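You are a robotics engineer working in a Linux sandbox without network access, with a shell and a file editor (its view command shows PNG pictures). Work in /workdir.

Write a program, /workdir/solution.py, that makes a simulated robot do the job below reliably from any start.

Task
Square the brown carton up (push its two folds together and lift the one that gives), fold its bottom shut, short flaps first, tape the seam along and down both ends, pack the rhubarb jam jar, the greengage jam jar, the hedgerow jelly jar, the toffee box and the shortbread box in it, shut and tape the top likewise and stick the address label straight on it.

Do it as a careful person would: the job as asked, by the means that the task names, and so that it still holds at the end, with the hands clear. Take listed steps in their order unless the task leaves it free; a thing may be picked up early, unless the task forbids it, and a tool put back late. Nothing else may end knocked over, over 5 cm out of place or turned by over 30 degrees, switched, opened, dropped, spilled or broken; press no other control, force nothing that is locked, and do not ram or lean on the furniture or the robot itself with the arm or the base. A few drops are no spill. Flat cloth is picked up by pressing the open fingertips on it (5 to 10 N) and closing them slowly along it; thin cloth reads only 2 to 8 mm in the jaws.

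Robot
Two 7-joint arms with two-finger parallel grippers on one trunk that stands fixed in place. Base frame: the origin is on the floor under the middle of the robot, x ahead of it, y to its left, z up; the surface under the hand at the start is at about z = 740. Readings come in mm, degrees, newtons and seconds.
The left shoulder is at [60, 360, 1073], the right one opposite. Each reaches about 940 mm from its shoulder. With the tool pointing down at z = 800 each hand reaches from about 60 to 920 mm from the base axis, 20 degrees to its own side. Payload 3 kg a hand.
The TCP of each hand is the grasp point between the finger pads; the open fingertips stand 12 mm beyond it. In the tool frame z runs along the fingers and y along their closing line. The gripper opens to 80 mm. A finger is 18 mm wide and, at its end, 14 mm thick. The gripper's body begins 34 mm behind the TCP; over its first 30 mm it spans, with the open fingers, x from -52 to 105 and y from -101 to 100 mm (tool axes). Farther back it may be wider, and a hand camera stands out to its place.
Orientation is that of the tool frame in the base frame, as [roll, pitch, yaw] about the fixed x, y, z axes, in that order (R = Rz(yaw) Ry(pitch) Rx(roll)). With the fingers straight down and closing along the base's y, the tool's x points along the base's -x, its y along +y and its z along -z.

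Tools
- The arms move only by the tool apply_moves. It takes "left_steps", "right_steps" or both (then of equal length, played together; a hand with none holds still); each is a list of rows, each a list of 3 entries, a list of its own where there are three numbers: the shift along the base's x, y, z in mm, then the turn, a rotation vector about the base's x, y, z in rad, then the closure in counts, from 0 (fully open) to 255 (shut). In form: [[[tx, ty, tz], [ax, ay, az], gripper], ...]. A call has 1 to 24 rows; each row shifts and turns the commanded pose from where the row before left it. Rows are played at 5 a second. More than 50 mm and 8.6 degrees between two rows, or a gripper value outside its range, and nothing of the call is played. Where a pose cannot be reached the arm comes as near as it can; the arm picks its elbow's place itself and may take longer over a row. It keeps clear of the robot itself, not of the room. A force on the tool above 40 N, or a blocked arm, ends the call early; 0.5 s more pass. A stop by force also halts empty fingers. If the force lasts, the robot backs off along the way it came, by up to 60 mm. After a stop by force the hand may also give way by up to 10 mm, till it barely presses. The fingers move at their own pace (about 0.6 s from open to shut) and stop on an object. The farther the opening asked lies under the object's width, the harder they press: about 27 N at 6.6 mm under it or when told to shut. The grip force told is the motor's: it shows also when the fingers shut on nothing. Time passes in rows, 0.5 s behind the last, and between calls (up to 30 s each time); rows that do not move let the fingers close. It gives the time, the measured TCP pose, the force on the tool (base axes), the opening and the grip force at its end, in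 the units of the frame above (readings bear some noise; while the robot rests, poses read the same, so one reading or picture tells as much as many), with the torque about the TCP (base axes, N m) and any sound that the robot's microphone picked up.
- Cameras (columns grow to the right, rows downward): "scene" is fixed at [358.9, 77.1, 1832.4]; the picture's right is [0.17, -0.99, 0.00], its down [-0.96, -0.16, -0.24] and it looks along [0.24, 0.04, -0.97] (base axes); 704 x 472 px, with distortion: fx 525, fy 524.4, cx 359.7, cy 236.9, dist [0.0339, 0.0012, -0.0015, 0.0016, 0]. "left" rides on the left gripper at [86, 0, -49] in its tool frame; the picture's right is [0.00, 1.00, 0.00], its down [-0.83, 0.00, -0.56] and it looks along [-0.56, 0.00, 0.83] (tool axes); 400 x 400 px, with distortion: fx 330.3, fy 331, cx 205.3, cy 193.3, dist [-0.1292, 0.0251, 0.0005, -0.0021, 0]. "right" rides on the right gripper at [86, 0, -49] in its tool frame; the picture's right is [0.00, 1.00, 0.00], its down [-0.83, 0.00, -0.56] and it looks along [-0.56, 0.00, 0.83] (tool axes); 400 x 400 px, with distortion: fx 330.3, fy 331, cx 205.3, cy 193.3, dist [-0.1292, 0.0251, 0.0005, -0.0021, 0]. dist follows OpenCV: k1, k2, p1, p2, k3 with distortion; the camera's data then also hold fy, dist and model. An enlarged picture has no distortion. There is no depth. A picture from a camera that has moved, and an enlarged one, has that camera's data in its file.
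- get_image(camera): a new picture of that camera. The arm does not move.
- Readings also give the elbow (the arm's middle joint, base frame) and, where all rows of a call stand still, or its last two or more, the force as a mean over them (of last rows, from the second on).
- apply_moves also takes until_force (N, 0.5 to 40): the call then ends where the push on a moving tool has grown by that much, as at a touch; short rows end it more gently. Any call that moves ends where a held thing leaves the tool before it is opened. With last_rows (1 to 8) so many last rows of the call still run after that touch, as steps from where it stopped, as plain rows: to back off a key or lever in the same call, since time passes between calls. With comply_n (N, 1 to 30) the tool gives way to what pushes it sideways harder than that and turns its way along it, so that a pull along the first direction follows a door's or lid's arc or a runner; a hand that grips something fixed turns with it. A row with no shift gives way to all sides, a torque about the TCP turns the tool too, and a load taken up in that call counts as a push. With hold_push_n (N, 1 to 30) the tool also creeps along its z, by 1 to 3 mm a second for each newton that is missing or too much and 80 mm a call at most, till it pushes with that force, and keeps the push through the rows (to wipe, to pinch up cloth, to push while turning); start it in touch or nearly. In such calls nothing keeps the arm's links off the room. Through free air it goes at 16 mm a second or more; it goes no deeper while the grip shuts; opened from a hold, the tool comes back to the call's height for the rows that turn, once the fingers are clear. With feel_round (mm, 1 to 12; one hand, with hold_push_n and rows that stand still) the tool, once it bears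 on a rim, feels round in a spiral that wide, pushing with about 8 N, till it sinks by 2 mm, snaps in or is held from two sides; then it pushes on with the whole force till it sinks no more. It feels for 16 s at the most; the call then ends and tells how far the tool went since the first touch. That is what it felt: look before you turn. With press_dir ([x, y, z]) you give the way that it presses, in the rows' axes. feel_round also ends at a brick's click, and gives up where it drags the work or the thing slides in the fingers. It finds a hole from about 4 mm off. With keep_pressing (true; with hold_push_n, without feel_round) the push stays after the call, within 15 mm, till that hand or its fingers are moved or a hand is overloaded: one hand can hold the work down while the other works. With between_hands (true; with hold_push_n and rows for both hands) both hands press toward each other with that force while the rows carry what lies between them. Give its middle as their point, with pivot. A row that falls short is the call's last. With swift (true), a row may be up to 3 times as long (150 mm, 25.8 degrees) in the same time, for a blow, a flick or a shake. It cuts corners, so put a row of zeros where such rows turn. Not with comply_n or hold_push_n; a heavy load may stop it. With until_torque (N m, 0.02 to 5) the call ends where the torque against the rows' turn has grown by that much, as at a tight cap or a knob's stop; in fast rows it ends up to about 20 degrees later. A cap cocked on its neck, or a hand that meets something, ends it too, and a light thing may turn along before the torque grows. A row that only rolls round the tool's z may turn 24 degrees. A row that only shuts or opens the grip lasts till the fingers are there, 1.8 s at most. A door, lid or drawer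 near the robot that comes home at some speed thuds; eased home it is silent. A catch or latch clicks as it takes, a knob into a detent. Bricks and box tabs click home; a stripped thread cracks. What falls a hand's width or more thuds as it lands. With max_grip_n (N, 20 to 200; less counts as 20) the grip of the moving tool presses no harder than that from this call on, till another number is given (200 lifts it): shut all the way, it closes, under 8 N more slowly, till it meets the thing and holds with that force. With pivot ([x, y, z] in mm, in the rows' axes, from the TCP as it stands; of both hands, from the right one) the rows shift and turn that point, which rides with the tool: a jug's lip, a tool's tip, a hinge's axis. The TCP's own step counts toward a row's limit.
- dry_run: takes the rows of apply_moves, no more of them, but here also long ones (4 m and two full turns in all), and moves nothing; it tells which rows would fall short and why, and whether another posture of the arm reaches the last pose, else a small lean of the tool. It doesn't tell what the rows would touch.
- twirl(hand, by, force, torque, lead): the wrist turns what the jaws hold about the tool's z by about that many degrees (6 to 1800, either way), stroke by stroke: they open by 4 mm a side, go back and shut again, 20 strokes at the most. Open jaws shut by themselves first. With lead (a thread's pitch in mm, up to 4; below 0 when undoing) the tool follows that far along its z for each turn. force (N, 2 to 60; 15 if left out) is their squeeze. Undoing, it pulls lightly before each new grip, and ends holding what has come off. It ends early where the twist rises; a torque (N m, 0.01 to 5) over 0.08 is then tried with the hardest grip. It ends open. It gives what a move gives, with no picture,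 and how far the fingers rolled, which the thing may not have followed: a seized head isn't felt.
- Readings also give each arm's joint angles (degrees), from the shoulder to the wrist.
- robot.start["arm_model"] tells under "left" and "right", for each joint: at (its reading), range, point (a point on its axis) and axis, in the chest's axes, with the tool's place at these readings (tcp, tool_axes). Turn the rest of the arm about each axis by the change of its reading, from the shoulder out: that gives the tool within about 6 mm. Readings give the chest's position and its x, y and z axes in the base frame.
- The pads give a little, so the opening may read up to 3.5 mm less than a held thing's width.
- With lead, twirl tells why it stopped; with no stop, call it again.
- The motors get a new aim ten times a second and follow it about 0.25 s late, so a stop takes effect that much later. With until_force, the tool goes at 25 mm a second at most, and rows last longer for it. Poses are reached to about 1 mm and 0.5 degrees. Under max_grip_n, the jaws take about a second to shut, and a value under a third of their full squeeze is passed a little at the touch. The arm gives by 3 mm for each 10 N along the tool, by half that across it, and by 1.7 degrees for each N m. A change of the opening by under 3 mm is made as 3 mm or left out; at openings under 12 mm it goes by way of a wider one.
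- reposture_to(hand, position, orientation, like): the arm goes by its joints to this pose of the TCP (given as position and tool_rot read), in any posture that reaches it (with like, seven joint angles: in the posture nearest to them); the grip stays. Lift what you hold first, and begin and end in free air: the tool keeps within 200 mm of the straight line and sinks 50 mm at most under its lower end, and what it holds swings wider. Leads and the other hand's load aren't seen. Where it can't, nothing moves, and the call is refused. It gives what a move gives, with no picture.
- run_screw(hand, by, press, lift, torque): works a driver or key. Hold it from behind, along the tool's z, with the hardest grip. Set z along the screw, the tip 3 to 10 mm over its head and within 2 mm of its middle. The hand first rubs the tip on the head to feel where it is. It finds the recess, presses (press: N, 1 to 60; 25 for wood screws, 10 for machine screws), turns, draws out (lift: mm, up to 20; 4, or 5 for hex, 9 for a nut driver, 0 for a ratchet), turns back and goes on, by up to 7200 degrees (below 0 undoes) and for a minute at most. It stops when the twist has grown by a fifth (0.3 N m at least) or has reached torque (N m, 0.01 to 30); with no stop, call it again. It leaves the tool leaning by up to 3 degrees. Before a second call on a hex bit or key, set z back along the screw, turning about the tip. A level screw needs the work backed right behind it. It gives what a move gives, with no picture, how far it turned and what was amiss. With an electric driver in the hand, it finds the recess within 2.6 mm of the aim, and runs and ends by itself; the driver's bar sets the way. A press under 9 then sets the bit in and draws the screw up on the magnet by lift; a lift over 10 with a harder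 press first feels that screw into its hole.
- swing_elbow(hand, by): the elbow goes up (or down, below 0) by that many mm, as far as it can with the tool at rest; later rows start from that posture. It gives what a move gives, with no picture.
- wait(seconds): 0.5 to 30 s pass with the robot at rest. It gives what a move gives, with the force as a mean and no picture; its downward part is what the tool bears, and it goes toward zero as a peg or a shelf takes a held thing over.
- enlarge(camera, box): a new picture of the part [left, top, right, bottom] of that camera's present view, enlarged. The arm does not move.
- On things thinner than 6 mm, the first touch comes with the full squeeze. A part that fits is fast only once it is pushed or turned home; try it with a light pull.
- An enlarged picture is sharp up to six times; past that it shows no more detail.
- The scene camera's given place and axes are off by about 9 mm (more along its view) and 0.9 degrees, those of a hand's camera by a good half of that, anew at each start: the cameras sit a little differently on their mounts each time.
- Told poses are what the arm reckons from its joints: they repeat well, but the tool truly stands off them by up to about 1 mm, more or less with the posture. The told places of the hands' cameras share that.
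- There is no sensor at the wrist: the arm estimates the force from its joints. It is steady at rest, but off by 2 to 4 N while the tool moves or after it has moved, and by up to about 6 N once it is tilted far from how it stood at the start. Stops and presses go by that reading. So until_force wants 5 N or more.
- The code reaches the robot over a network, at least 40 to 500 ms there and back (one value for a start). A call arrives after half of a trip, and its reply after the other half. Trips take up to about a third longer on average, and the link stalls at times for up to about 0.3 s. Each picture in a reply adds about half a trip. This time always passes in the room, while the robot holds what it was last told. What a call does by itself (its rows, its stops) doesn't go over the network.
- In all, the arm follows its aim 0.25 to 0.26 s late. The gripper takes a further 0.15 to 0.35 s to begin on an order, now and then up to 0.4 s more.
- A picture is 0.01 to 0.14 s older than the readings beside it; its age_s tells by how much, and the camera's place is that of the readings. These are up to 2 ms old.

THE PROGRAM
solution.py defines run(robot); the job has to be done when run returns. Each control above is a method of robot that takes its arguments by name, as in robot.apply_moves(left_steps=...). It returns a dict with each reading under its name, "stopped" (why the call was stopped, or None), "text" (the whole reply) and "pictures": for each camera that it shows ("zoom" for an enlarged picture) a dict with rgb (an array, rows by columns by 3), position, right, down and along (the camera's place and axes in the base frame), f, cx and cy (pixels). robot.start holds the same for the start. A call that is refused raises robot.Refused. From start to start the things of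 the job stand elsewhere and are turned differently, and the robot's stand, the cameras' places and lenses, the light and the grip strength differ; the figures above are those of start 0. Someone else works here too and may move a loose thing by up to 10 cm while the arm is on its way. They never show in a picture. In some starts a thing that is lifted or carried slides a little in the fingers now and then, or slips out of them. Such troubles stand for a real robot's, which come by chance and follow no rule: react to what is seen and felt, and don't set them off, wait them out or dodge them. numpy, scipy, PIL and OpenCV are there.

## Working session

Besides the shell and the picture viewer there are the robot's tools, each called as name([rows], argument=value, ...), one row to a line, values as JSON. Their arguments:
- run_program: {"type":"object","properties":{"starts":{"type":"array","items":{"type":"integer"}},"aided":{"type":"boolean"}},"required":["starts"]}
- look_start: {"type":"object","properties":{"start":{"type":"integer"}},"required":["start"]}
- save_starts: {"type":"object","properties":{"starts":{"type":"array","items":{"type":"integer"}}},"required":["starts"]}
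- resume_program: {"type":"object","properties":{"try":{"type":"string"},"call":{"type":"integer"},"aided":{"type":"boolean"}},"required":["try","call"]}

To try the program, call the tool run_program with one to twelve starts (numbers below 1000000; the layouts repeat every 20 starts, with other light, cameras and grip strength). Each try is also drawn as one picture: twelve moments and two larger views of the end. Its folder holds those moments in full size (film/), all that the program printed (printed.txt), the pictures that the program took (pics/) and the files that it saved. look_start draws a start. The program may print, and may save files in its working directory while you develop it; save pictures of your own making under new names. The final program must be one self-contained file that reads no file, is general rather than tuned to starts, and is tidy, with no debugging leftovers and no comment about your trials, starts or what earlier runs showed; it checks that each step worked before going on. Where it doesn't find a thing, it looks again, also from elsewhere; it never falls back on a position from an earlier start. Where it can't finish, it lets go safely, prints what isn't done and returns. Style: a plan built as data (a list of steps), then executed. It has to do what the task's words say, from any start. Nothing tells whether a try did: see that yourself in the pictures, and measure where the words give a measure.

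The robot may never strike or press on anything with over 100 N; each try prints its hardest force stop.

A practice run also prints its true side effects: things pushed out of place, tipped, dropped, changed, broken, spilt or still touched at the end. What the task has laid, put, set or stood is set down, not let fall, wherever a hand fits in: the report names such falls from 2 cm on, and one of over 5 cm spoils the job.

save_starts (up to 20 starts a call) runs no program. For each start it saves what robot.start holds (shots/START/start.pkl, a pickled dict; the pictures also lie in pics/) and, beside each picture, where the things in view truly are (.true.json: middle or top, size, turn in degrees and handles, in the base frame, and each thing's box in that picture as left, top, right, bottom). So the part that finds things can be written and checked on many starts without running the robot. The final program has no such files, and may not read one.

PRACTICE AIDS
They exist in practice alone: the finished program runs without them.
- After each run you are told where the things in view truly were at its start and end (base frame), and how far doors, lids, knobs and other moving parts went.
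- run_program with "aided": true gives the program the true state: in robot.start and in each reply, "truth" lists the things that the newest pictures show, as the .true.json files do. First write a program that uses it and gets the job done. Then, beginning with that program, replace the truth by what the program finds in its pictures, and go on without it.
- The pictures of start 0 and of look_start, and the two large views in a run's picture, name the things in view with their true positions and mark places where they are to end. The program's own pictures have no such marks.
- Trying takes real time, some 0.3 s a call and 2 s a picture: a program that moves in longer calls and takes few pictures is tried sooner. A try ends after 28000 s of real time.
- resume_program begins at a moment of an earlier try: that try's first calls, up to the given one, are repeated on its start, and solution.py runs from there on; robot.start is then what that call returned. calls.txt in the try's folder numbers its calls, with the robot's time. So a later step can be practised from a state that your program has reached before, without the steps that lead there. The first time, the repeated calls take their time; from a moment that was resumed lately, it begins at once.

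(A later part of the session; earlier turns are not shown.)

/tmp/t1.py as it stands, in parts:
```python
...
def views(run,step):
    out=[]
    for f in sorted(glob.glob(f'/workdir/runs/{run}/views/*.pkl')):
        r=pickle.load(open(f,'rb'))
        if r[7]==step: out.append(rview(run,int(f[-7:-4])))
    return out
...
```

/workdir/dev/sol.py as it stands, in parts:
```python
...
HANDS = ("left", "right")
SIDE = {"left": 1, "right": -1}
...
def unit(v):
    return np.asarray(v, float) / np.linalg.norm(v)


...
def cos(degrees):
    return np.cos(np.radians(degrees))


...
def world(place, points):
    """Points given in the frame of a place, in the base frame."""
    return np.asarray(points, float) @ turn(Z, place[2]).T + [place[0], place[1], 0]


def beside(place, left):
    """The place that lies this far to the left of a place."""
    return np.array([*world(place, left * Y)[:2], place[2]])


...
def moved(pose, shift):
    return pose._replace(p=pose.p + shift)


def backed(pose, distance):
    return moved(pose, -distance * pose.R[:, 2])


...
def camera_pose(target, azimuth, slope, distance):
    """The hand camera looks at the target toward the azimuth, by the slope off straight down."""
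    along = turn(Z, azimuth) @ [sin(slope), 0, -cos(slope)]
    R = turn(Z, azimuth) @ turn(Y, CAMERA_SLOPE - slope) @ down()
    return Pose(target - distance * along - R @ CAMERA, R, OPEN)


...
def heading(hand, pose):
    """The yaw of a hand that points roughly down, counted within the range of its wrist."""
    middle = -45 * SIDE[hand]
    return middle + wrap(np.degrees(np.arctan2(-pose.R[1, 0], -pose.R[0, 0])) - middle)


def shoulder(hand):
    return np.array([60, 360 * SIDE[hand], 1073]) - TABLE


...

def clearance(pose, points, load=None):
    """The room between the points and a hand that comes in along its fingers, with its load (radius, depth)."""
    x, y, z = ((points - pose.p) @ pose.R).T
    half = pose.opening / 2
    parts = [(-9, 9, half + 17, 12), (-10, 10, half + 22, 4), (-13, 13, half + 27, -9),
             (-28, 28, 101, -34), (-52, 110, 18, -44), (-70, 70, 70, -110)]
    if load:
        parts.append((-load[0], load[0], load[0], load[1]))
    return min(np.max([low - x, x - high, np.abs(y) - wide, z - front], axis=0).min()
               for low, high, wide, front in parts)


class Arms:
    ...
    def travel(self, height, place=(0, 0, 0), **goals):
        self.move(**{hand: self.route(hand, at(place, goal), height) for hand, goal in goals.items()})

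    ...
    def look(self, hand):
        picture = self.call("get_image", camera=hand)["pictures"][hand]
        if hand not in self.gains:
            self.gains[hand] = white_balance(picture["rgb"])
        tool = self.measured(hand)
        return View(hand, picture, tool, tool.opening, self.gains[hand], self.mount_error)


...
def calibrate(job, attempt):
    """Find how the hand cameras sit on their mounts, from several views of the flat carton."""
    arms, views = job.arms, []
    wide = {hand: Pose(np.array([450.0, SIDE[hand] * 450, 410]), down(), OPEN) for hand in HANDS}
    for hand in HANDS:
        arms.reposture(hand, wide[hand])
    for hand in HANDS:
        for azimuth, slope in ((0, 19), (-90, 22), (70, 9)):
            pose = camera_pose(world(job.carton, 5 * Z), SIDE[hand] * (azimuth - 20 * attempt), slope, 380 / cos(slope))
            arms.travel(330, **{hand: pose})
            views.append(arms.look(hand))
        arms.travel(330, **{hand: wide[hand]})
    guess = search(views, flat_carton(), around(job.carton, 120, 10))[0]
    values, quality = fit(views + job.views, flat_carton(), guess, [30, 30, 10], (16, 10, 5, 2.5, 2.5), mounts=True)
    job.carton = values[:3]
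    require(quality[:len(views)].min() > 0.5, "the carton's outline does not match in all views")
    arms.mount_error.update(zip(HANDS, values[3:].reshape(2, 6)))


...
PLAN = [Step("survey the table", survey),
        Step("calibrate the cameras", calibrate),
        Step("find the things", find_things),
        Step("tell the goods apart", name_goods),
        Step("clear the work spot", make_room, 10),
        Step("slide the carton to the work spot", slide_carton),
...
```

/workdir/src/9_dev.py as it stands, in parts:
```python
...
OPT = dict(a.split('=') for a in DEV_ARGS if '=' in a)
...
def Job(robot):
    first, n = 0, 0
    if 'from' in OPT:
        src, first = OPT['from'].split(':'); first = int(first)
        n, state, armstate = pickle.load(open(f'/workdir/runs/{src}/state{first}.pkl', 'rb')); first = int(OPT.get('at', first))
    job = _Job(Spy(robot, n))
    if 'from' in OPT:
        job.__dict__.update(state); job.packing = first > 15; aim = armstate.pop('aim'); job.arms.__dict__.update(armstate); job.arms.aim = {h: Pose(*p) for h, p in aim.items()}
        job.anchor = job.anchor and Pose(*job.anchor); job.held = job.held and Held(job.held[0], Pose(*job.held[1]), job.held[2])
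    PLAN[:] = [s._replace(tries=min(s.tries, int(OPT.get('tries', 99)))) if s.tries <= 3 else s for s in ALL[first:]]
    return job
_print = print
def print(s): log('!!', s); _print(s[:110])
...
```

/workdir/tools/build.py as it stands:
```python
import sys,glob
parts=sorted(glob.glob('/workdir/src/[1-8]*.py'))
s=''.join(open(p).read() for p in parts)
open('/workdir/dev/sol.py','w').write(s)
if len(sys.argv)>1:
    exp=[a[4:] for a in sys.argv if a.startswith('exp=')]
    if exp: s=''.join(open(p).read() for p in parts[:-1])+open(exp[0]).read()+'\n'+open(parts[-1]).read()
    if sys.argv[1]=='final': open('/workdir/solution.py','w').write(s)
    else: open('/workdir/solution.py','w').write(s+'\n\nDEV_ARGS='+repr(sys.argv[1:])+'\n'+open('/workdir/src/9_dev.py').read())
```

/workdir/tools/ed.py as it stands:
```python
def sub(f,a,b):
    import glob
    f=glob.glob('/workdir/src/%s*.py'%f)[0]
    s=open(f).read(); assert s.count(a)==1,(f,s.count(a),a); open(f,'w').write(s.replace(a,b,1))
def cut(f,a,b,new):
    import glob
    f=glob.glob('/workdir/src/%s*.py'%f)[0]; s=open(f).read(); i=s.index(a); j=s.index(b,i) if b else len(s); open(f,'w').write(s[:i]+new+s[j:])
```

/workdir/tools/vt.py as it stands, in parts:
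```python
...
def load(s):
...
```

View /workdir/runs/088_start102/film.png

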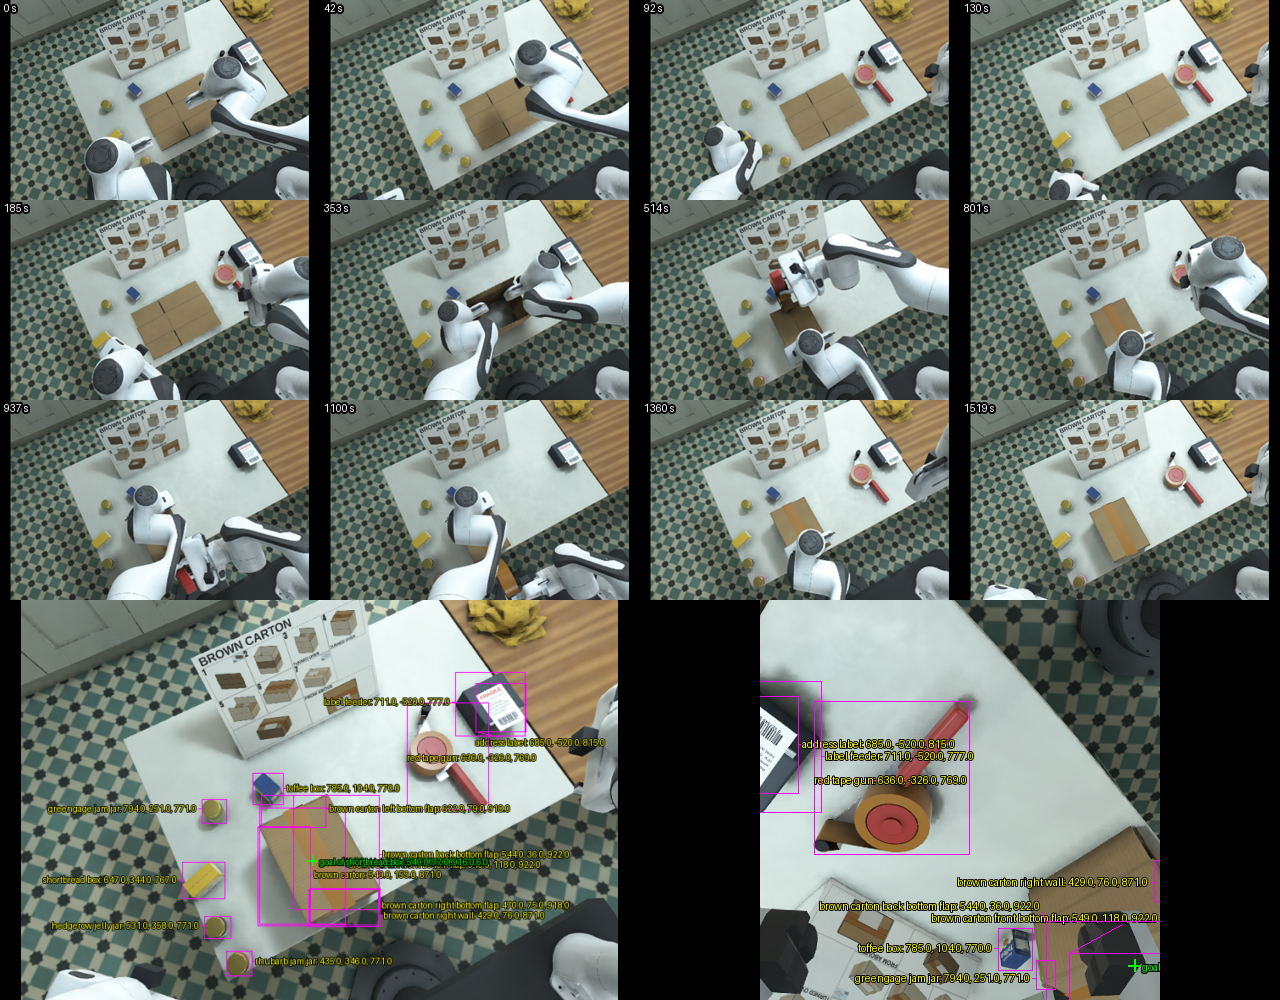

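```bash
cd /workdir; grep -n "end_tape" runs/08[2]*/log.txt | cut -c1-250 | head -60; cat tools/cat.py
```

```text
runs/082_start81/log.txt:253:228 end_tape:1544 appl |r 263,121,217 F-5,-2,-2 w22g23 q18,9,38,153,146,69,-65 <red  -30,16,1 t90> (544,194,872 y180.0 t90) Bb90 Bw92 Fb90 Lb90 Lw88 Rb90 ['heard: rip'] 
runs/082_start81/log.txt:254:229 end_tape:1548 appl |r 328,120,280 F-1,-2,-3 w23g22 q14,0,37,148,138,64,-22 <red  -30,17,0 t90> (544,194,871 y180.0 t90) Bb90 Bw92 Fb90 Lb90 Lw88 Rb90  
runs/082_start81/log.txt:255:230 end_tape:1548 appl |r 343,120,290 F-4,-2,-0 w23g23 q13,1,36,146,135,63,-13 <red  -30,16,1 t90> (544,194,871 y180.0 t90) Bb90 Bw92 Fb90 Lb90 Lw88 Rb90 ['heard: snap'] 
runs/082_start81/log.txt:256:231 end_tape:1553 appl |r 301,120,285 F1,-2,-1 w23g23 q16,-3,38,150,141,64,-15 <red  -30,16,0 t90> (544,194,871 y180.0 t90) Bb90 Bw92 Fb90 Lb90 Lw88 Rb90  
runs/082_start81/log.txt:257:232 end_tape:1554 appl |r 267,122,416 F0,-2,-3 w23g23 q23,-28,36,150,140,53,-1 <red  -30,16,1 t90> (544,194,871 y180.0 t90) Bb90 Bw92 Fb90 Lb90 Lw88 Rb90  
runs/082_start81/log.txt:504:439 end_tape:1544 appl |r 264,106,149 F-6,-2,-2 w22g22 q21,23,30,150,139,75,-73 <red  -37,17,3 t90> (546,191,792 y0.0 t90) Bt90 Bw92 Fb90 Ft90 Rb90 Rt90 Rw88 ['heard: rip'] 
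runs/082_start81/log.txt:505:440 end_tape:1548 appl |r 329,107,215 F-1,-1,-3 w23g23 q15,12,32,147,133,68,-31 <red  -37,16,3 t90> (546,191,792 y0.0 t90) Bt90 Bw92 Fb90 Ft90 Rb90 Rt90 Rw88 ['heard: snap, rip, snap'] 
runs/082_start81/log.txt:506:441 end_tape:1553 appl |r 287,106,212 F0,-2,-3 w23g23 q17,10,34,152,139,70,-33 <red  -36,16,3 t90> (546,191,792 y0.0 t90) Bt90 Bw92 Fb90 Ft90 Rb90 Rt90 Rw88  
runs/082_start81/log.txt:507:442 end_tape:1554 appl |r 268,107,344 F-0,-2,-2 w23g23 q22,-20,35,155,142,61,-12 <red  -35,17,3 t90> (546,191,792 y0.0 t90) Bt90 Bw92 Fb90 Ft90 Rb90 Rt90 Rw88  
runs/082_start82/log.txt:252:226 end_tape:1544 appl |r 261,91,218 F-14,4,-9 w22g40 q12,5,41,157,144,72,-62 <red  -29,17,-0 t90> (544,162,871 y180.0 t90) Bb90 Bw92 Fb90 Lb90 Lw88 Rb90 ['heard: rip'] 
runs/082_start82/log.txt:253:227 end_tape:1548 appl |r 327,89,281 F-5,1,-11 w22g40 q10,-4,37,152,135,68,-18 <red  -30,17,0 t90> (544,162,871 y180.0 t90) Bb90 Bw92 Fb90 Lb90 Lw88 Rb90 ['heard: snap'] 
runs/082_start82/log.txt:254:228 end_tape:1553 appl |r 285,90,278 F-4,3,-10 w22g40 q13,-8,40,157,141,69,-20 <red  -30,16,-0 t90> (544,162,871 y180.0 t90) Bb90 Bw92 Fb90 Lb90 Lw88 Rb90  
runs/082_start82/log.txt:255:229 end_tape:1554 appl |r 267,91,418 F-3,1,-9 w22g41 q22,-34,34,156,138,57,3 <red  -29,17,-0 t90> (544,162,871 y180.0 t90) Bb90 Bw92 Fb90 Lb90 Lw88 Rb90  
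runs/082_start82/log.txt:491:425 end_tape:1544 appl |r 264,70,148 F-14,1,-8 w22g40 q12,22,33,154,130,76,-73 <red  -29,17,1 t90> (540,160,792 y1.0 t90) Bb90 Bt90 Bw92 Ft90 Rb90 Rt90 Rw88 ['heard: rip'] 
runs/082_start82/log.txt:492:426 end_tape:1548 appl |r 330,71,210 F-10,4,-12 w22g40 q6,12,35,151,126,72,-29 <red  -30,16,1 t90> (540,160,792 y1.0 t90) Bb90 Bt90 Bw92 Ft90 Rb90 Rt90 Rw88 ['heard: snap, rip, snap, rip, snap'] 
runs/082_start82/log.txt:493:427 end_tape:1553 appl |r 288,69,208 F-3,2,-8 w22g40 q8,8,38,156,132,74,-33 <red  -29,17,1 t90> (540,160,792 y1.0 t90) Bb90 Bt90 Bw92 Ft90 Rb90 Rt90 Rw88  
runs/082_start82/log.txt:494:428 end_tape:1554 appl |r 271,68,340 F-4,2,-10 w22g40 q14,-26,38,161,136,70,-7 <red  -29,16,1 t90> (540,160,792 y1.0 t90) Bb90 Bt90 Bw92 Ft90 Rb90 Rt90 Rw88  
runs/082_start83/log.txt:238:213 end_tape:1544 appl |r 260,111,219 F-4,2,-4 w22g28 q12,8,43,154,142,71,-64 <red  -31,17,-0 t90> (544,191,871 y-179.0 t90) Bb90 Bw92 Fb90 Lb90 Lw88 Rb90 ['heard: rip'] 
runs/082_start83/log.txt:239:214 end_tape:1548 appl |r 325,110,282 F3,0,-5 w23g27 q8,-1,41,149,135,67,-21 <red  -31,16,-1 t90> (544,191,871 y-179.0 t90) Bb90 Bw92 Fb90 Lb90 Lw88 Rb90 ['heard: snap'] 
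runs/082_start83/log.txt:240:215 end_tape:1553 appl |r 282,110,279 F4,1,-5 w23g27 q11,-5,43,154,141,68,-21 <red  -31,16,-1 t90> (544,191,871 y-179.0 t90) Bb90 Bw92 Fb90 Lb90 Lw88 Rb90  
runs/082_start83/log.txt:241:216 end_tape:1554 appl |r 265,110,418 F4,2,-5 w23g27 q19,-31,38,153,138,59,2 <red  -32,16,-1 t90> (544,191,871 y-179.0 t90) Bb90 Bw92 Fb90 Lb90 Lw88 Rb90  
runs/082_start83/log.txt:479:412 end_tape:1544 appl |r 262,85,146 F-3,3,-3 w23g27 q17,22,29,152,132,76,-72 <red  -31,17,-0 t90> (535,183,792 y3.0 t90) Bb90 Bt90 Bw92 Ft90 Rb90 Rt90 Rw88 ['heard: rip'] 
runs/082_start83/log.txt:480:413 end_tape:1548 appl |r 328,90,208 F2,2,-6 w23g27 q12,13,31,148,127,71,-30 <red  -31,16,-0 t90> (535,183,792 y3.0 t90) Bb90 Bt90 Bw92 Ft90 Rb90 Rt90 Rw88 ['heard: snap, rip, snap'] 
runs/082_start83/log.txt:481:414 end_tape:1553 appl |r 286,87,205 F4,2,-4 w23g27 q13,10,34,153,131,72,-32 <red  -31,16,-0 t90> (535,183,792 y3.0 t90) Bb90 Bt90 Bw92 Ft90 Rb90 Rt90 Rw88  
runs/082_start83/log.txt:482:415 end_tape:1554 appl |r 268,86,337 F4,2,-5 w23g26 q19,-21,34,158,136,67,-10 <red  -31,16,-0 t90> (535,183,792 y3.0 t90) Bb90 Bt90 Bw92 Ft90 Rb90 Rt90 Rw88  
runs/082_start84/log.txt:241:219 end_tape:1544 appl |r 262,107,218 F-11,-2,-8 w22g42 q17,7,38,154,143,71,-62 <red  -30,17,0 t90> (544,190,871 y-180.0 t90) Bb90 Bw91 Fb90 Lb90 Lw89 Rb90 ['heard: rip'] 
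runs/082_start84/log.txt:242:220 end_tape:1548 appl |r 328,107,280 F-3,-3,-8 w22g43 q13,-0,35,149,134,67,-19 <red  -30,17,1 t90> (544,190,871 y-180.0 t90) Bb90 Bw91 Fb90 Lb90 Lw89 Rb90 ['heard: snap'] 
runs/082_start84/log.txt:243:221 end_tape:1553 appl |r 284,107,276 F-1,-2,-8 w22g42 q16,-4,37,154,140,68,-21 <red  -30,17,0 t90> (544,190,871 y-180.0 t90) Bb90 Bw91 Fb90 Lb90 Lw89 Rb90  
runs/082_start84/log.txt:244:222 end_tape:1554 appl |r 267,107,416 F1,-4,-9 w22g41 q23,-30,34,153,137,57,1 <red  -30,17,0 t90> (544,190,871 y-180.0 t90) Bb90 Bw91 Fb90 Lb90 Lw89 Rb90  
runs/082_start93/log.txt:250:225 end_tape:1544 appl |r 219,111,219 F-6,1,-4 w22g26 q22,5,38,158,149,73,-64 <red  -30,17,-1 t90> (499,190,872 y-180.0 t90) Bb90 Bw91 Fb90 Lb90 Lw89 Rb90 ['heard: rip'] 
runs/082_start93/log.txt:251:226 end_tape:1548 appl |r 285,110,280 F-1,0,-6 w23g26 q19,-4,35,153,140,67,-21 <red  -30,15,-0 t90> (499,190,871 y-180.0 t90) Bb90 Bw91 Fb90 Lb90 Lw89 Rb90 ['heard: snap'] 
runs/082_start93/log.txt:252:227 end_tape:1553 appl |r 241,110,278 F1,1,-4 w23g26 q22,-8,38,158,147,68,-22 <red  -30,16,-0 t90> (499,190,871 y-180.0 t90) Bb90 Bw91 Fb90 Lb90 Lw89 Rb90  
runs/082_start93/log.txt:253:228 end_tape:1554 appl |r 223,110,417 F0,1,-6 w23g26 q31,-33,33,155,143,53,-0 <red  -30,15,-0 t90> (499,190,871 y-180.0 t90) Bb90 Bw91 Fb90 Lb90 Lw89 Rb90  
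runs/082_start93/log.txt:550:476 end_tape:1544 appl |r 221,94,148 F-8,2,-3 w22g26 q-3,31,52,154,133,68,-83 <red  -31,16,0 t90> (494,191,792 y3.0 t90) Bb90 Bt90 Bw91 Ft90 Rb90 Rt90 Rw89 ['heard: rip'] 
runs/082_start93/log.txt:551:477 end_tape:1548 appl |r 286,97,212 F-0,0,-5 w23g26 q-17,20,65,151,128,62,-38 <red  -31,16,1 t90> (495,191,792 y3.0 t90) Bb90 Bt90 Bw91 Ft90 Rb90 Rt90 Rw89 ['heard: snap, rip, snap'] 
runs/082_start93/log.txt:552:478 end_tape:1553 appl |r 244,94,209 F1,0,-4 w23g26 q-17,17,69,156,135,65,-41 <red  -31,16,0 t90> (495,191,792 y3.0 t90) Bb90 Bt90 Bw91 Ft90 Rb90 Rt90 Rw89  
runs/082_start93/log.txt:553:479 end_tape:1554 appl |r 226,94,340 F1,1,-5 w23g26 q-62,35,123,155,139,38,-42 <red  -30,17,-0 t90> (495,191,792 y3.0 t90) Bb90 Bt90 Bw91 Ft90 Rb90 Rt90 Rw89  
runs/082_start97/log.txt:239:214 end_tape:1544 appl |r 253,147,219 F-10,-2,-1 w22g34 q20,11,40,149,148,67,-66 <red  -29,17,-0 t90> (534,223,871 y180.0 t90) Bb90 Bw91 Fb90 Lb90 Lw89 Rb90 ['heard: rip'] 
runs/082_start97/log.txt:240:215 end_tape:1548 appl |r 319,145,278 F-4,-3,0 w22g34 q14,4,39,144,140,62,-23 <red  -29,16,0 t90> (534,224,871 y180.0 t90) Bb90 Bw91 Fb90 Lb90 Lw89 Rb90 ['heard: snap'] 
runs/082_start97/log.txt:241:216 end_tape:1553 appl |r 275,145,275 F-0,-4,1 w22g33 q17,0,41,149,146,63,-26 <red  -29,15,-0 t90> (534,224,871 y180.0 t90) Bb90 Bw91 Fb90 Lb90 Lw89 Rb90  
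runs/082_start97/log.txt:242:217 end_tape:1554 appl |r 257,146,415 F-2,-3,1 w22g34 q24,-24,38,147,143,51,-3 <red  -30,16,-0 t90> (534,224,871 y180.0 t90) Bb90 Bw91 Fb90 Lb90 Lw89 Rb90  
runs/082_start97/log.txt:489:424 end_tape:1544 appl |r 252,134,147 F-7,-4,1 w22g35 q24,25,30,147,142,74,-74 <red  -30,17,-1 t90> (531,219,792 y0.0 t90) Bb90 Bt90 Bw91 Ft90 Rb90 Rt90 Rw89 ['heard: rip'] 
runs/082_start97/log.txt:490:425 end_tape:1548 appl |r 318,134,208 F-3,-3,-2 w22g34 q17,16,33,144,135,66,-32 <red  -31,16,-1 t90> (532,219,792 y0.0 t90) Bb90 Bt90 Bw91 Ft90 Rb90 Rt90 Rw89 ['heard: snap, rip, snap'] 
runs/082_start97/log.txt:491:426 end_tape:1553 appl |r 276,133,205 F-3,-3,0 w22g34 q18,14,36,148,141,68,-36 <red  -30,17,-1 t90> (532,219,792 y0.0 t90) Bb90 Bt90 Bw91 Ft90 Rb90 Rt90 Rw89  
runs/082_start97/log.txt:492:427 end_tape:1554 appl |r 258,133,337 F-1,-4,-1 w22g34 q22,-15,38,152,144,60,-15 <red  -30,17,-1 t90> (532,219,792 y0.0 t90) Bb90 Bt90 Bw91 Ft90 Rb90 Rt90 Rw89  
runs/082_start98/log.txt:258:229 end_tape:1544 appl |r 262,121,220 F-4,-0,-6 w22g22 q13,9,43,153,145,69,-65 <red  -33,16,-1 t90> (547,190,872 y180.0 t90) Bb90 Bw92 Fb90 Lb90 Lw88 Rb90 ['heard: rip, rip'] 
runs/082_start98/log.txt:259:230 end_tape:1548 appl |r 329,119,283 F0,0,-6 w23g22 q9,1,41,148,137,66,-22 <red  -34,14,-1 t89> (547,190,871 y180.0 t90) Bb90 Bw92 Fb90 Lb90 Lw88 Rb90  
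runs/082_start98/log.txt:260:231 end_tape:1548 appl |r 344,119,292 F-4,1,-3 w23g22 q8,1,40,146,134,65,-13 <red  -34,15,-1 t89> (547,190,871 y180.0 t90) Bb90 Bw92 Fb90 Lb90 Lw88 Rb90 ['heard: snap'] 
runs/082_start98/log.txt:261:232 end_tape:1553 appl |r 302,120,289 F3,-1,-5 w23g22 q11,-4,42,150,141,65,-15 <red  -34,14,-1 t89> (547,190,871 y180.0 t90) Bb90 Bw92 Fb90 Lb90 Lw88 Rb90  
runs/082_start98/log.txt:262:233 end_tape:1554 appl |r 268,121,419 F1,1,-6 w23g22 q18,-30,40,151,140,56,1 <red  -34,15,-1 t89> (547,190,871 y180.0 t90) Bb90 Bw92 Fb90 Lb90 Lw88 Rb90  
runs/082_start98/log.txt:531:459 end_tape:1544 appl |r 260,98,150 F-4,0,-6 w22g23 q20,22,30,152,138,76,-74 <red  -33,16,0 t90> (538,182,792 y1.0 t90) Bb90 Bt90 Bw92 Ft90 Rb90 Rt90 Rw88 ['heard: rip'] 
runs/082_start98/log.txt:532:460 end_tape:1548 appl |r 326,100,213 F-1,0,-6 w23g22 q14,12,32,148,132,70,-31 <red  -33,15,1 t90> (538,182,792 y1.0 t90) Bb90 Bt90 Bw92 Ft90 Rb90 Rt90 Rw88 ['heard: snap, rip'] 
runs/082_start98/log.txt:533:461 end_tape:1548 appl |r 342,100,221 F-1,1,-6 w23g22 q13,12,32,146,130,68,-22 <red  -33,15,1 t90> (538,182,792 y1.0 t90) Bb90 Bt90 Bw92 Ft90 Rb90 Rt90 Rw88 ['heard: snap'] 
runs/082_start98/log.txt:534:462 end_tape:1553 appl |r 300,99,218 F1,-0,-7 w23g22 q15,8,34,152,135,70,-25 <red  -33,15,0 t90> (538,182,792 y1.0 t90) Bb90 Bt90 Bw92 Ft90 Rb90 Rt90 Rw88  
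runs/082_start98/log.txt:535:463 end_tape:1554 appl |r 265,98,342 F0,1,-5 w23g22 q22,-21,35,157,141,62,-11 <red  -33,15,0 t90> (538,182,792 y1.0 t90) Bb90 Bt90 Bw92 Ft90 Rb90 Rt90 Rw88  
import sys,cv2,numpy as np,glob
# cat.py out cols width files...
out,cols,w=sys.argv[1],int(sys.argv[2]),int(sys.argv[3])
ims=[]
for f in sys.argv[4:]:
    im=cv2.imread(f); h=int(im.shape[0]*w/im.shape[1]); im=cv2.resize(im,(w,h),interpolation=cv2.INTER_AREA if w<im.shape[1] else cv2.INTER_CUBIC)
    cv2.putText(im,f.split('/')[-1][:-4],(4,16),0,0.5,(0,0,255),1); ims.append(im)
rows=[]
for i in range(0,len(ims),cols):
    r=ims[i:i+cols]; H=max(x.shape[0] for x in r)
    r=[np.pad(x,((0,H-x.shape[0]),(0,0),(0,0))) for x in r]
    while len(r)<cols: r.append(r[0]*0)
    rows.append(np.hstack(r))
cv2.imwrite('/workdir/view/'+out+'.png',np.vstack(rows))
```

```bash
cd /workdir; python3 tools/build.py >/dev/null; sed -n 1,60p dev/kin.py; cat > /tmp/calreach.py <<'E'
import sys, json, glob
sys.path.insert(0,'/workdir/dev')
from sol import *
for S in range(20):
    t=json.load(open(glob.glob(f'/workdir/shots/{S}/pics/*scene.true.json')[0]))
    t=t if isinstance(t,list) else t.get('things',t)
    c=[x for x in t if x['name']=='brown carton'][0]
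    yaw=c['yaw']+90
    place=np.array([*c['centre'][:2],yaw]); place=beside(place,-80)
    o=[]
    for hand in HANDS:
        for att in (0,):
            for azimuth, slope in ((0, 19), (-90, 22), (70, 9)):
                pose = camera_pose(world(place, 5 * Z), SIDE[hand] * (azimuth - 20 * att), slope, 380 / cos(slope))
                x, y, z = backed(pose, 210).p - shoulder(hand)
                roll = SIDE[hand] * (heading(hand, pose) - np.degrees(np.arctan2(y, x)))
                o.append('%4.0f/%4.0f'%(253-abs(np.hypot(np.hypot(x, y) - 88, z) - 450), 148-abs(roll+45)))
    print(S, place.round(), ' '.join(o))
E
python3 /tmp/calreach.py
```

```text
import numpy as np, pickle
from scipy.spatial.transform import Rotation as Rot
M=pickle.load(open('/workdir/shots/0/start.pkl','rb'))['arm_model']
CH=np.array([0,0,1073.])
def rv(a,t):
    K=np.array([[0,-a[2],a[1]],[a[2],0,-a[0]],[-a[1],a[0],0]]); return np.eye(3)+np.sin(t)*K+(1-np.cos(t))*K@K
class Kin:
    def __init__(s,h):
        m=M[h]; s.at=np.array(m['at']); s.rng=np.array(m['range']); s.pt=np.array(m['point'])+CH
        s.ax=np.array(m['axis']); s.ax/=np.linalg.norm(s.ax,axis=1)[:,None]; s.tcp=np.array(m['tcp'])+CH; s.R0=Rot.from_matrix(np.array(m['tool_axes']).T).as_matrix(); s.h=h
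    def fk(s,q):
        R=np.eye(3); t=np.zeros(3); P=[];A=[]
        for i in range(7):
            P.append(R@s.pt[i]+t); A.append(R@s.ax[i])
            Q=rv(s.ax[i],np.radians(q[i]-s.at[i])); t=t+R@(s.pt[i]-Q@s.pt[i]); R=R@Q
        return R@s.tcp+t,R@s.R0,np.array(P),np.array(A)
    def jac(s,q):
        p,R,P,A=s.fk(q); return p,R,np.vstack([np.cross(A,p-P).T/300,A.T])
    def ik(s,p,R,q,it=60,null=0.0,pref=None,margin=3):
        q=np.array(q,float); lo,hi=s.rng[:,0]+margin,s.rng[:,1]-margin
        for _ in range(it):
            p0,R0,J=s.jac(q); e=np.r_[(p-p0)/300,Rot.from_matrix(R@R0.T).as_rotvec()]
            n=np.linalg.norm(e)
            if n<1e-4 and not null: break
            if n>.4: e*=.4/n
            Jp=J.T@np.linalg.inv(J@J.T+1e-4*np.eye(6)); dq=Jp@e
            if null:
                u=(2*q-lo-hi)/(hi-lo); g=-u**5 if pref is None else np.radians(pref-q)
                dq+=null*(np.eye(7)-Jp@J)@g
            q=np.clip(q+np.degrees(dq),lo,hi)
        p0,R0,_,_=s.fk(q)
        return q,np.linalg.norm(p-p0)+np.degrees(Rot.from_matrix(R@R0.T).magnitude())
    def margin(s,q): return np.min(np.minimum(q-s.rng[:,0],s.rng[:,1]-q))
K={h:Kin(h) for h in M}
if __name__=='__main__':
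    np.set_printoptions(precision=1,suppress=True)
    for h in K:
        print(h,*K[h].fk([0,0,0,90,0,90,0]),sep='\n')
def skeleton(h,q):
    p,R,P,A=K[h].fk(q); w=p-R[:,2]*210
    sh=P[1]; el=P[3]; wr=P[5]
    return {'up':(sh,el),'fore':(el,wr),'w6':(wr-A[5]*40,wr+A[5]*40),'w7':(w-R[:,2]*50,p-R[:,2]*100),'body':(p-R[:,2]*65-R[:,1]*75,p-R[:,2]*65+R[:,1]*75),'cam':(p-R[:,2]*65,p-R[:,2]*65+R[:,0]*90)}
def armdist(ql,qr):
    a,b=skeleton('left',ql),skeleton('right',qr); t=np.linspace(0,1,25)[:,None]; o=[]
    for n,(p,q) in a.items():
        for m,(r,s) in b.items():
            if n in('body','cam') and m in('body','cam'): continue
            o.append((round(float(np.linalg.norm((p+(q-p)*t)[:,None]-(r+(s-r)*t)[None],axis=2).min())),n,m))
    return sorted(o)[:5]
0 [597.  38.  15.]  139/  72  148/ 131  151/  10   99/  66  112/ 137  119/   4
1 [640.  82.   0.]  123/  77  130/ 126  127/  15   40/  65   54/ 138   62/   2
2 [595. -85.   0.]   72/  63   87/ 140   97/   0  162/  76  169/ 127  169/  14
3 [623. -21.  14.]   88/  69   99/ 134  105/   6  109/  72  119/ 131  121/   9
4 [508.  11.  -6.]  193/  65  206/ 138  216/   4  180/  63  194/ 140  206/   2
5 [505.   4.  -2.]  191/  64  204/ 139  215/   3  186/  63  200/ 139  211/   2
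6 [545.  15.   0.]  168/  67  180/ 136  187/   6  151/  65  164/ 138  173/   3
7 [546.  13.   8.]  166/  67  178/ 136  185/   6  151/  65  164/ 138  173/   3
8 [507.   5.  19.]  190/  64  204/ 139  214/   3  184/  63  198/ 139  209/   2
9 [415.  -6.   2.]  246/  57  243/ 146  225/  -4  252/  58  236/ 145  219/  -2
10 [602. -96.  -9.]   60/  63   75/ 141   86/  -0  160/  77  167/ 126  166/  15
11 [595.  65.   0.]  153/  74  162/ 129  163/  12   84/  64   98/ 139  108/   2
12 [501.  -4.   9.]  190/  63  203/ 140  215/   2  194/  64  208/ 139  219/   3
13 [391. -62.   0.]  221/  51  241/ 144  242/ -10  202/  60  188/ 141  173/   2
14 [543. -22.   2.]  148/  64  162/ 139  172/   3  173/  68  185/ 135  192/   6
15 [512. 119.   8.]  245/  75  252/ 127  253/  15  107/  56  125/ 147  143/  -7
16 [553.  99.  18.]  203/  75  210/ 128  211/  14   93/  60  110/ 144  123/  -3
17 [569. 160. -19.]  213/  81  217/ 121  212/  21   41/  57   59/ 147   75/  -6
18 [598.  22.   1.]  130/  71  140/ 132  144/   9  106/  67  119/ 136  125/   5
19 [404.  72.  11.]  204/  63  192/ 139  178/   4  206/  51  226/ 144  248/ -10
```

```bash
cd /workdir; cp -r src src_bak_0450; python3 - <<'E'
import sys; sys.path.insert(0,'tools')
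from ed import *
sub('40', '''def clearance(pose, points, load=None):''', '''def within_reach(hand, pose):
    """The pose, drawn toward the shoulder as far as it takes for the arm not to be stretched."""
    way = shoulder(hand) - backed(pose, 210).p
    return moved(pose, unit(way * [1, 1, 0]) * max(np.hypot(np.hypot(*way[:2]) - 88, way[2]) - 670, 0) * 1.1)


def clearance(pose, points, load=None):''')
sub('50', '''        for azimuth, slope in ((0, 19), (-90, 22), (70, 9)):''', '''        for azimuth, slope in ((-90, 22), (0, 19), (70, 9)):''')
sub('50', '''            arms.travel(330, **{hand: pose})
            views.append(arms.look(hand))
        arms.travel(330, **{hand: wide[hand]})''', '''            arms.travel(330, **{hand: within_reach(hand, pose)})
            views.append(arms.look(hand))
        arms.travel(330, **{hand: wide[hand]})''')
E
cat tools/build.py; python3 tools/build.py tries=3 until=13
```

```text
import sys,glob
parts=sorted(glob.glob('/workdir/src/[1-8]*.py'))
s=''.join(open(p).read() for p in parts)
open('/workdir/dev/sol.py','w').write(s)
if len(sys.argv)>1:
    exp=[a[4:] for a in sys.argv if a.startswith('exp=')]
    if exp: s=''.join(open(p).read() for p in parts[:-1])+open(exp[0]).read()+'\n'+open(parts[-1]).read()
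    if sys.argv[1]=='final': open('/workdir/solution.py','w').write(s)
    else: open('/workdir/solution.py','w').write(s+'\n\nDEV_ARGS='+repr(sys.argv[1:])+'\n'+open('/workdir/src/9_dev.py').read())
```

```bash
cd /workdir; python3 - <<'E'
import sys; sys.path.insert(0,'tools')
from ed import *
sub('9', '''    return job
_print''', '''    PLAN[:] = [s._replace(tries=int(OPT['tape'])) if 'tape' in OPT and s.action is tape_seam else s for s in PLAN]
    return job
_print''')
E
python3 tools/build.py tries=3 until=12 tape=2
```

```text
(no output)
```

run_program(starts=[101,102,103,106], aided=true)

```text
start 101: the program ran to its end; ended at 547 s after 240 calls; force stops 0; side effects: parcel gun is still touched; picture: runs/089_start101/film.png
truly, at the start (base frame, mm): brown carton middle [640.0, 162.0, 742.0], turned -90.0 degrees; rhubarb jam jar middle [594.0, 357.0, 771.0], turned -98.0 degrees; brown carton inside top [596.0, 162.0, 823.0], turned -90.0 degrees; greengage jam jar middle [315.0, 459.0, 771.0], turned 161.0 degrees; hedgerow jelly jar middle [414.0, 37.0, 771.0], turned 115.0 degrees; toffee box middle [432.0, 256.0, 770.0], turned 162.0 degrees; shortbread box middle [735.0, 351.0, 767.0], turned 132.0 degrees; address label middle [569.0, -377.0, 815.0], turned -90.0 degrees; brown carton back wall middle [641.0, 2.0, 751.0], turned to 178.0 degrees (shut 90.0, open 0.0); brown carton back bottom flap middle [550.0, 1.0, 751.0], turned to 0.0 degrees (shut 90.0, open 0.0); brown carton back top flap middle [733.0, 3.0, 751.0], turned to 0.0 degrees (shut 90.0, open 0.0); brown carton left bottom flap middle [552.0, 196.0, 748.0], turned to 0.0 degrees (shut 90.0, open 0.0); red tape gun middle [544.0, -187.0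, 769.0], turned 17.0 degrees; brown carton front bottom flap middle [549.0, 161.0, 742.0], turned to 0.0 degrees (shut 90.0, open 0.0); carton leaflet middle [882.0, 63.0, 873.0], turned -93.0 degrees; brown carton left wall middle [640.0, 197.0, 748.0], turned to 2.0 degrees (shut 90.0, open 0.0)
truly, at the end (base frame, mm): brown carton middle [547.0, 193.0, 871.0], turned 179.0 degrees; rhubarb jam jar middle [645.0, 407.0, 771.0], turned -98.0 degrees; brown carton inside top [546.0, 111.0, 916.0], turned 179.0 degrees; greengage jam jar middle [341.0, 461.0, 771.0], turned 162.0 degrees; hedgerow jelly jar middle [340.0, 527.0, 771.0], turned 118.0 degrees; toffee box middle [430.0, 502.0, 770.0], turned 180.0 degrees; shortbread box middle [735.0, 352.0, 767.0], turned 131.0 degrees; address label middle [569.0, -377.0, 815.0], turned -90.0 degrees; red tape gun middle [303.0, 119.0, 1147.0], turned -3.0 degrees; brown carton front bottom flap middle [546.0, 152.0, 922.0], turned to 90.3 degrees (shut 90.0, open 0.0); brown carton right bottom flap middle [468.0, 111.0, 918.0], turned to 90.0 degrees (shut 90.0, open 0.0); brown carton left bottom flap middle [620.0, 111.0, 918.0], turned to 90.0 degrees (shut 90.0, open 0.0); brown carton right wall middle [427.0, 113.0, 871.0], turned to 88.5 degrees (shut 90.0, open 0.0); brown carton back bottom flap middle [541.0, 70.0, 922.0], turned to 90.3 degrees (shut 90.0, open 0.0); brown carton front top flap middle [547.0, 192.0, 780.0], turned to 0.5 degrees (shut 90.0, open 0.0); brown carton back wall middle [541.0, 29.0, 871.0], turned to 91.5 degrees (shut 90.0, open 0.0)
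truly, parts that move: brown carton back wall turns from 90 (shut) to 0 (open) degrees: 178 at the start, 49 to 178 on the way, 91.5 at the end; brown carton back bottom flap turns from 90 (shut) to 0 (open) degrees: 0 at the start, -0.2 to 90.3 on the way, 90.3 at the end; brown carton back top flap turns from 90 (shut) to 0 (open) degrees: 0 at the start, 0 to 1.3 on the way, 1.3 at the end; brown carton left bottom flap turns from 90 (shut) to 0 (open) degrees: 0 at the start, 0 to 143.2 on the way, 90 at the end; brown carton front bottom flap turns from 90 (shut) to 0 (open) degrees: 0 at the start, 0 to 90.3 on the way, 90.3 at the end; brown carton left wall turns from 90 (shut) to 0 (open) degrees: 2 at the start, 2 to 131 on the way, 88.5 at the end; brown carton left top flap turns from 90 (shut) to 0 (open) degrees: 0 at the start, 0 to 0 on the way, 0 at the end; brown carton front top flap turns from 90 (shut) to 0 (open) degrees: 0 at the start, 0 to 1 on the way, 0.5 at the end
clear the work spot: stopped in row 6 (left hand): the held thing left the tool
stopped

start 102: the program ran to its end; ended at 779 s after 299 calls; force stops 0; side effects: none; picture: runs/089_start102/film.png
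truly, at the start (base frame, mm): brown carton middle [595.0, -5.0, 742.0], turned -90.0 degrees; rhubarb jam jar middle [456.0, 200.0, 771.0], turned -66.0 degrees; brown carton inside top [550.0, -5.0, 823.0], turned -90.0 degrees; greengage jam jar middle [794.0, 251.0, 771.0], turned 114.0 degrees; hedgerow jelly jar middle [548.0, 253.0, 771.0], turned -152.0 degrees; toffee box middle [800.0, 90.0, 770.0], turned 20.0 degrees; shortbread box middle [628.0, 288.0, 767.0], turned 106.0 degrees; address label middle [685.0, -520.0, 815.0], turned -90.0 degrees; brown carton back wall middle [595.0, -165.0, 751.0], turned to 178.0 degrees (shut 90.0, open 0.0); brown carton back bottom flap middle [504.0, -165.0, 751.0], turned to 0.0 degrees (shut 90.0, open 0.0); brown carton back top flap middle [686.0, -165.0, 751.0], turned to 0.0 degrees (shut 90.0, open 0.0); brown carton front bottom flap middle [504.0, -5.0, 742.0], turned to 0.0 degrees (shut 90.0, open 0.0); brown carton left wall middle [595.0, 30.0, 748.0], turned to 2.0 degrees (shut 90.0, open 0.0); brown carton left bottom flap middle [508.0, 30.0, 748.0], turned to 0.0 degrees (shut 90.0, open 0.0); brown carton front top flap middle [686.0, -5.0, 742.0], turned to 0.0 degrees (shut 90.0, open 0.0); brown carton left top flap middle [682.0, 30.0, 748.0], turned to 0.0 degrees (shut 90.0, open 0.0)
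truly, at the end (base frame, mm): brown carton middle [544.0, 158.0, 871.0], turned 180.0 degrees; rhubarb jam jar middle [435.0, 345.0, 771.0], turned -66.0 degrees; brown carton inside top [544.0, 76.0, 916.0], turned 180.0 degrees; greengage jam jar middle [794.0, 251.0, 771.0], turned 114.0 degrees; hedgerow jelly jar middle [532.0, 356.0, 771.0], turned -152.0 degrees; toffee box middle [785.0, 106.0, 770.0], turned 20.0 degrees; shortbread box middle [647.0, 343.0, 767.0], turned 106.0 degrees; address label middle [685.0, -520.0, 815.0], turned -90.0 degrees; brown carton front bottom flap middle [544.0, 117.0, 922.0], turned to 90.3 degrees (shut 90.0, open 0.0); brown carton right bottom flap middle [466.0, 76.0, 918.0], turned to 90.0 degrees (shut 90.0, open 0.0); red tape gun middle [621.0, -359.0, 769.0], turned 5.0 degrees; brown carton right wall middle [425.0, 77.0, 871.0], turned to 88.6 degrees (shut 90.0, open 0.0); brown carton left bottom flap middle [618.0, 77.0, 918.0], turned to 90.0 degrees (shut 90.0, open 0.0); brown carton back bottom flap middle [540.0, 35.0, 922.0], turned to 90.3 degrees (shut 90.0, open 0.0); brown carton front top flap middle [544.0, 158.0, 780.0], turned to 0.1 degrees (shut 90.0, open 0.0); label feeder middle [711.0, -520.0, 777.0], turned -90.0 degrees
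truly, parts that move: brown carton back wall turns from 90 (shut) to 0 (open) degrees: 178 at the start, 49.4 to 178 on the way, 91.4 at the end; brown carton back bottom flap turns from 90 (shut) to 0 (open) degrees: 0 at the start, 0 to 90.3 on the way, 90.3 at the end; brown carton back top flap turns from 90 (shut) to 0 (open) degrees: 0 at the start, -0.3 to 1.3 on the way, 1.1 at the end; brown carton front bottom flap turns from 90 (shut) to 0 (open) degrees: 0 at the start, 0 to 90.3 on the way, 90.3 at the end; brown carton left wall turns from 90 (shut) to 0 (open) degrees: 2 at the start, 2 to 130.6 on the way, 88.6 at the end; brown carton left bottom flap turns from 90 (shut) to 0 (open) degrees: 0 at the start, 0 to 141.5 on the way, 90 at the end; brown carton front top flap turns from 90 (shut) to 0 (open) degrees: 0 at the start, 0 to 1.2 on the way, 0.1 at the end; brown carton left top flap turns from 90 (shut) to 0 (open) degrees: 0 at the start, 0 to 0 on the way, 0 at the end
tape the bottom: the blade does not cut the tape
tape the bottom: the blade does not cut the tape
Not done: tape the bottom; put the tape gun back; check the bottom tape; turn the carton upright; spread the t

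start 103: the program ran to its end; ended at 852 s after 315 calls; force stops 1, the hardest at 40 N; side effects: parcel gun is still touched; picture: runs/089_start103/film.png
truly, at the start (base frame, mm): brown carton middle [604.0, 57.0, 742.0], turned -76.0 degrees; rhubarb jam jar middle [482.0, 299.0, 771.0], turned -50.0 degrees; brown carton inside top [560.0, 46.0, 823.0], turned -76.0 degrees; greengage jam jar middle [597.0, 236.0, 771.0], turned 162.0 degrees; hedgerow jelly jar middle [454.0, 211.0, 771.0], turned 11.0 degrees; toffee box middle [644.0, 324.0, 770.0], turned 15.0 degrees; shortbread box middle [739.0, 379.0, 767.0], turned -131.0 degrees; address label middle [685.0, -470.0, 815.0], turned -90.0 degrees; brown carton back bottom flap middle [554.0, -120.0, 751.0], turned to 0.0 degrees (shut 90.0, open 0.0); brown carton back wall middle [642.0, -98.0, 751.0], turned to 178.0 degrees (shut 90.0, open 0.0); red tape gun middle [615.0, -311.0, 769.0], turned -1.0 degrees; brown carton left wall middle [595.0, 91.0, 748.0], turned to 2.0 degrees (shut 90.0, open 0.0); brown carton back top flap middle [731.0, -76.0, 751.0], turned to 0.0 degrees (shut 90.0, open 0.0); brown carton left top flap middle [680.0, 112.0, 748.0], turned to 0.0 degrees (shut 90.0, open 0.0); brown carton left bottom flap middle [510.0, 70.0, 748.0], turned to 0.0 degrees (shut 90.0, open 0.0); brown carton front top flap middle [692.0, 79.0, 742.0], turned to 0.0 degrees (shut 90.0, open 0.0)
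truly, at the end (base frame, mm): brown carton middle [546.0, 191.0, 871.0], turned 180.0 degrees; rhubarb jam jar middle [430.0, 360.0, 771.0], turned -50.0 degrees; brown carton inside top [546.0, 109.0, 916.0], turned 180.0 degrees; greengage jam jar middle [712.0, 293.0, 771.0], turned 162.0 degrees; hedgerow jelly jar middle [489.0, 387.0, 771.0], turned 56.0 degrees; toffee box middle [648.0, 382.0, 770.0], turned -89.0 degrees; shortbread box middle [739.0, 379.0, 767.0], turned -131.0 degrees; address label middle [685.0, -470.0, 815.0], turned -90.0 degrees; red tape gun middle [300.0, 116.0, 1147.0], turned -2.0 degrees; brown carton front bottom flap middle [546.0, 150.0, 922.0], turned to 90.3 degrees (shut 90.0, open 0.0); brown carton right bottom flap middle [468.0, 109.0, 918.0], turned to 90.0 degrees (shut 90.0, open 0.0); brown carton left bottom flap middle [620.0, 109.0, 918.0], turned to 90.0 degrees (shut 90.0, open 0.0); brown carton right wall middle [427.0, 110.0, 871.0], turned to 88.7 degrees (shut 90.0, open 0.0); brown carton back bottom flap middle [542.0, 68.0, 922.0], turned to 90.2 degrees (shut 90.0, open 0.0); brown carton front top flap middle [546.0, 190.0, 780.0], turned to 0.8 degrees (shut 90.0, open 0.0); brown carton left wall middle [661.0, 108.0, 871.0], turned to 88.7 degrees (shut 90.0, open 0.0)
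truly, parts that move: brown carton back bottom flap turns from 90 (shut) to 0 (open) degrees: 0 at the start, -0.1 to 90.3 on the way, 90.2 at the end; brown carton back wall turns from 90 (shut) to 0 (open) degrees: 178 at the start, 49.6 to 178 on the way, 91.3 at the end; brown carton left wall turns from 90 (shut) to 0 (open) degrees: 2 at the start, 2 to 130.4 on the way, 88.7 at the end; brown carton back top flap turns from 90 (shut) to 0 (open) degrees: 0 at the start, 0 to 1.4 on the way, 1.3 at the end; brown carton left top flap turns from 90 (shut) to 0 (open) degrees: 0 at the start, 0 to 0 on the way, 0 at the end; brown carton left bottom flap turns from 90 (shut) to 0 (open) degrees: 0 at the start, 0 to 140.3 on the way, 90 at the end; brown carton front top flap turns from 90 (shut) to 0 (open) degrees: 0 at the start, 0 to 1.4 on the way, 0.8 at the end; brown carton front bottom flap turns from 90 (shut) to 0 (open) degrees: 0 at the start, 0 to 90.3 on the way, 90.3 at the end
square the carton up: stopped in row 14 (right hand): the force on the tool passed its limit at 40 N (the read
tape the bottom: the blade does not cut the tape
stopped

start 106: the program ran to its end; ended at 506 s after 204 calls; force stops 0; side effects: parcel gun on the floor; picture: runs/089_start106/film.png
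truly, at the start (base frame, mm): brown carton middle [545.0, 95.0, 742.0], turned -90.0 degrees; rhubarb jam jar middle [406.0, 291.0, 771.0], turned -134.0 degrees; brown carton inside top [500.0, 95.0, 823.0], turned -90.0 degrees; greengage jam jar middle [404.0, 392.0, 771.0], turned 61.0 degrees; hedgerow jelly jar middle [760.0, 238.0, 771.0], turned -156.0 degrees; toffee box middle [713.0, 130.0, 770.0], turned -89.0 degrees; shortbread box middle [609.0, 351.0, 767.0], turned -179.0 degrees; address label middle [635.0, -420.0, 815.0], turned -90.0 degrees; brown carton back top flap middle [636.0, -65.0, 751.0], turned to 0.0 degrees (shut 90.0, open 0.0); brown carton back wall middle [545.0, -65.0, 751.0], turned to 178.0 degrees (shut 90.0, open 0.0); red tape gun middle [569.0, -273.0, 769.0], turned 5.0 degrees; brown carton back bottom flap middle [454.0, -65.0, 751.0], turned to 0.0 degrees (shut 90.0, open 0.0); brown carton left wall middle [545.0, 130.0, 748.0], turned to 2.0 degrees (shut 90.0, open 0.0); brown carton left bottom flap middle [458.0, 130.0, 748.0], turned to 0.0 degrees (shut 90.0, open 0.0); brown carton front top flap middle [636.0, 95.0, 742.0], turned to 0.0 degrees (shut 90.0, open 0.0); brown carton left top flap middle [632.0, 130.0, 748.0], turned to 0.0 degrees (shut 90.0, open 0.0)
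truly, at the end (base frame, mm): brown carton middle [546.0, 191.0, 871.0], turned 179.0 degrees; rhubarb jam jar middle [457.0, 422.0, 771.0], turned -89.0 degrees; greengage jam jar middle [391.0, 417.0, 771.0], turned 61.0 degrees; hedgerow jelly jar middle [760.0, 238.0, 771.0], turned -156.0 degrees; toffee box middle [773.0, 307.0, 770.0], turned -89.0 degrees; shortbread box middle [661.0, 375.0, 767.0], turned -90.0 degrees; address label middle [635.0, -420.0, 815.0], turned -90.0 degrees; brown carton front bottom flap middle [546.0, 159.0, 946.0], turned to 53.3 degrees (shut 90.0, open 0.0); brown carton right bottom flap middle [466.0, 109.0, 919.0], turned to 88.7 degrees (shut 90.0, open 0.0); brown carton right wall middle [426.0, 111.0, 871.0], turned to 88.0 degrees (shut 90.0, open 0.0); brown carton left bottom flap middle [619.0, 110.0, 919.0], turned to 88.7 degrees (shut 90.0, open 0.0); brown carton back bottom flap middle [539.0, 60.0, 946.0], turned to 53.3 degrees (shut 90.0, open 0.0); label feeder middle [661.0, -420.0, 777.0], turned -90.0 degrees; brown carton front top flap middle [546.0, 190.0, 780.0], turned to 1.0 degrees (shut 90.0, open 0.0); brown carton left wall middle [660.0, 108.0, 871.0], turned to 88.0 degrees (shut 90.0, open 0.0); brown carton right top flap middle [426.0, 111.0, 784.0], turned to -0.0 degrees (shut 90.0, open 0.0)
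truly, parts that move: brown carton back top flap turns from 90 (shut) to 0 (open) degrees: 0 at the start, -0.2 to 1.1 on the way, 1.1 at the end; brown carton back wall turns from 90 (shut) to 0 (open) degrees: 178 at the start, 49.6 to 178 on the way, 91.9 at the end; brown carton back bottom flap turns from 90 (shut) to 0 (open) degrees: 0 at the start, -0.2 to 90.3 on the way, 53.3 at the end; brown carton left wall turns from 90 (shut) to 0 (open) degrees: 2 at the start, 2 to 130.4 on the way, 88 at the end; brown carton left bottom flap turns from 90 (shut) to 0 (open) degrees: 0 at the start, 0 to 142.6 on the way, 88.7 at the end; brown carton front top flap turns from 90 (shut) to 0 (open) degrees: 0 at the start, 0 to 1 on the way, 1 at the end; brown carton left top flap turns from 90 (shut) to 0 (open) degrees: 0 at the start, 0 to 0 on the way, -0 at the end; brown carton front bottom flap turns from 90 (shut) to 0 (open) degrees: 0 at the start, 0 to 90.3 on the way, 53.3 at the end
tape the bottom: stopped in row 12 (right hand): the held thing left the tool
tape the bottom: the tape gun is not to be found
Not done: tape the bottom; put the tape gun back; check the bottom tape; turn the carton upright; spread the t
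```

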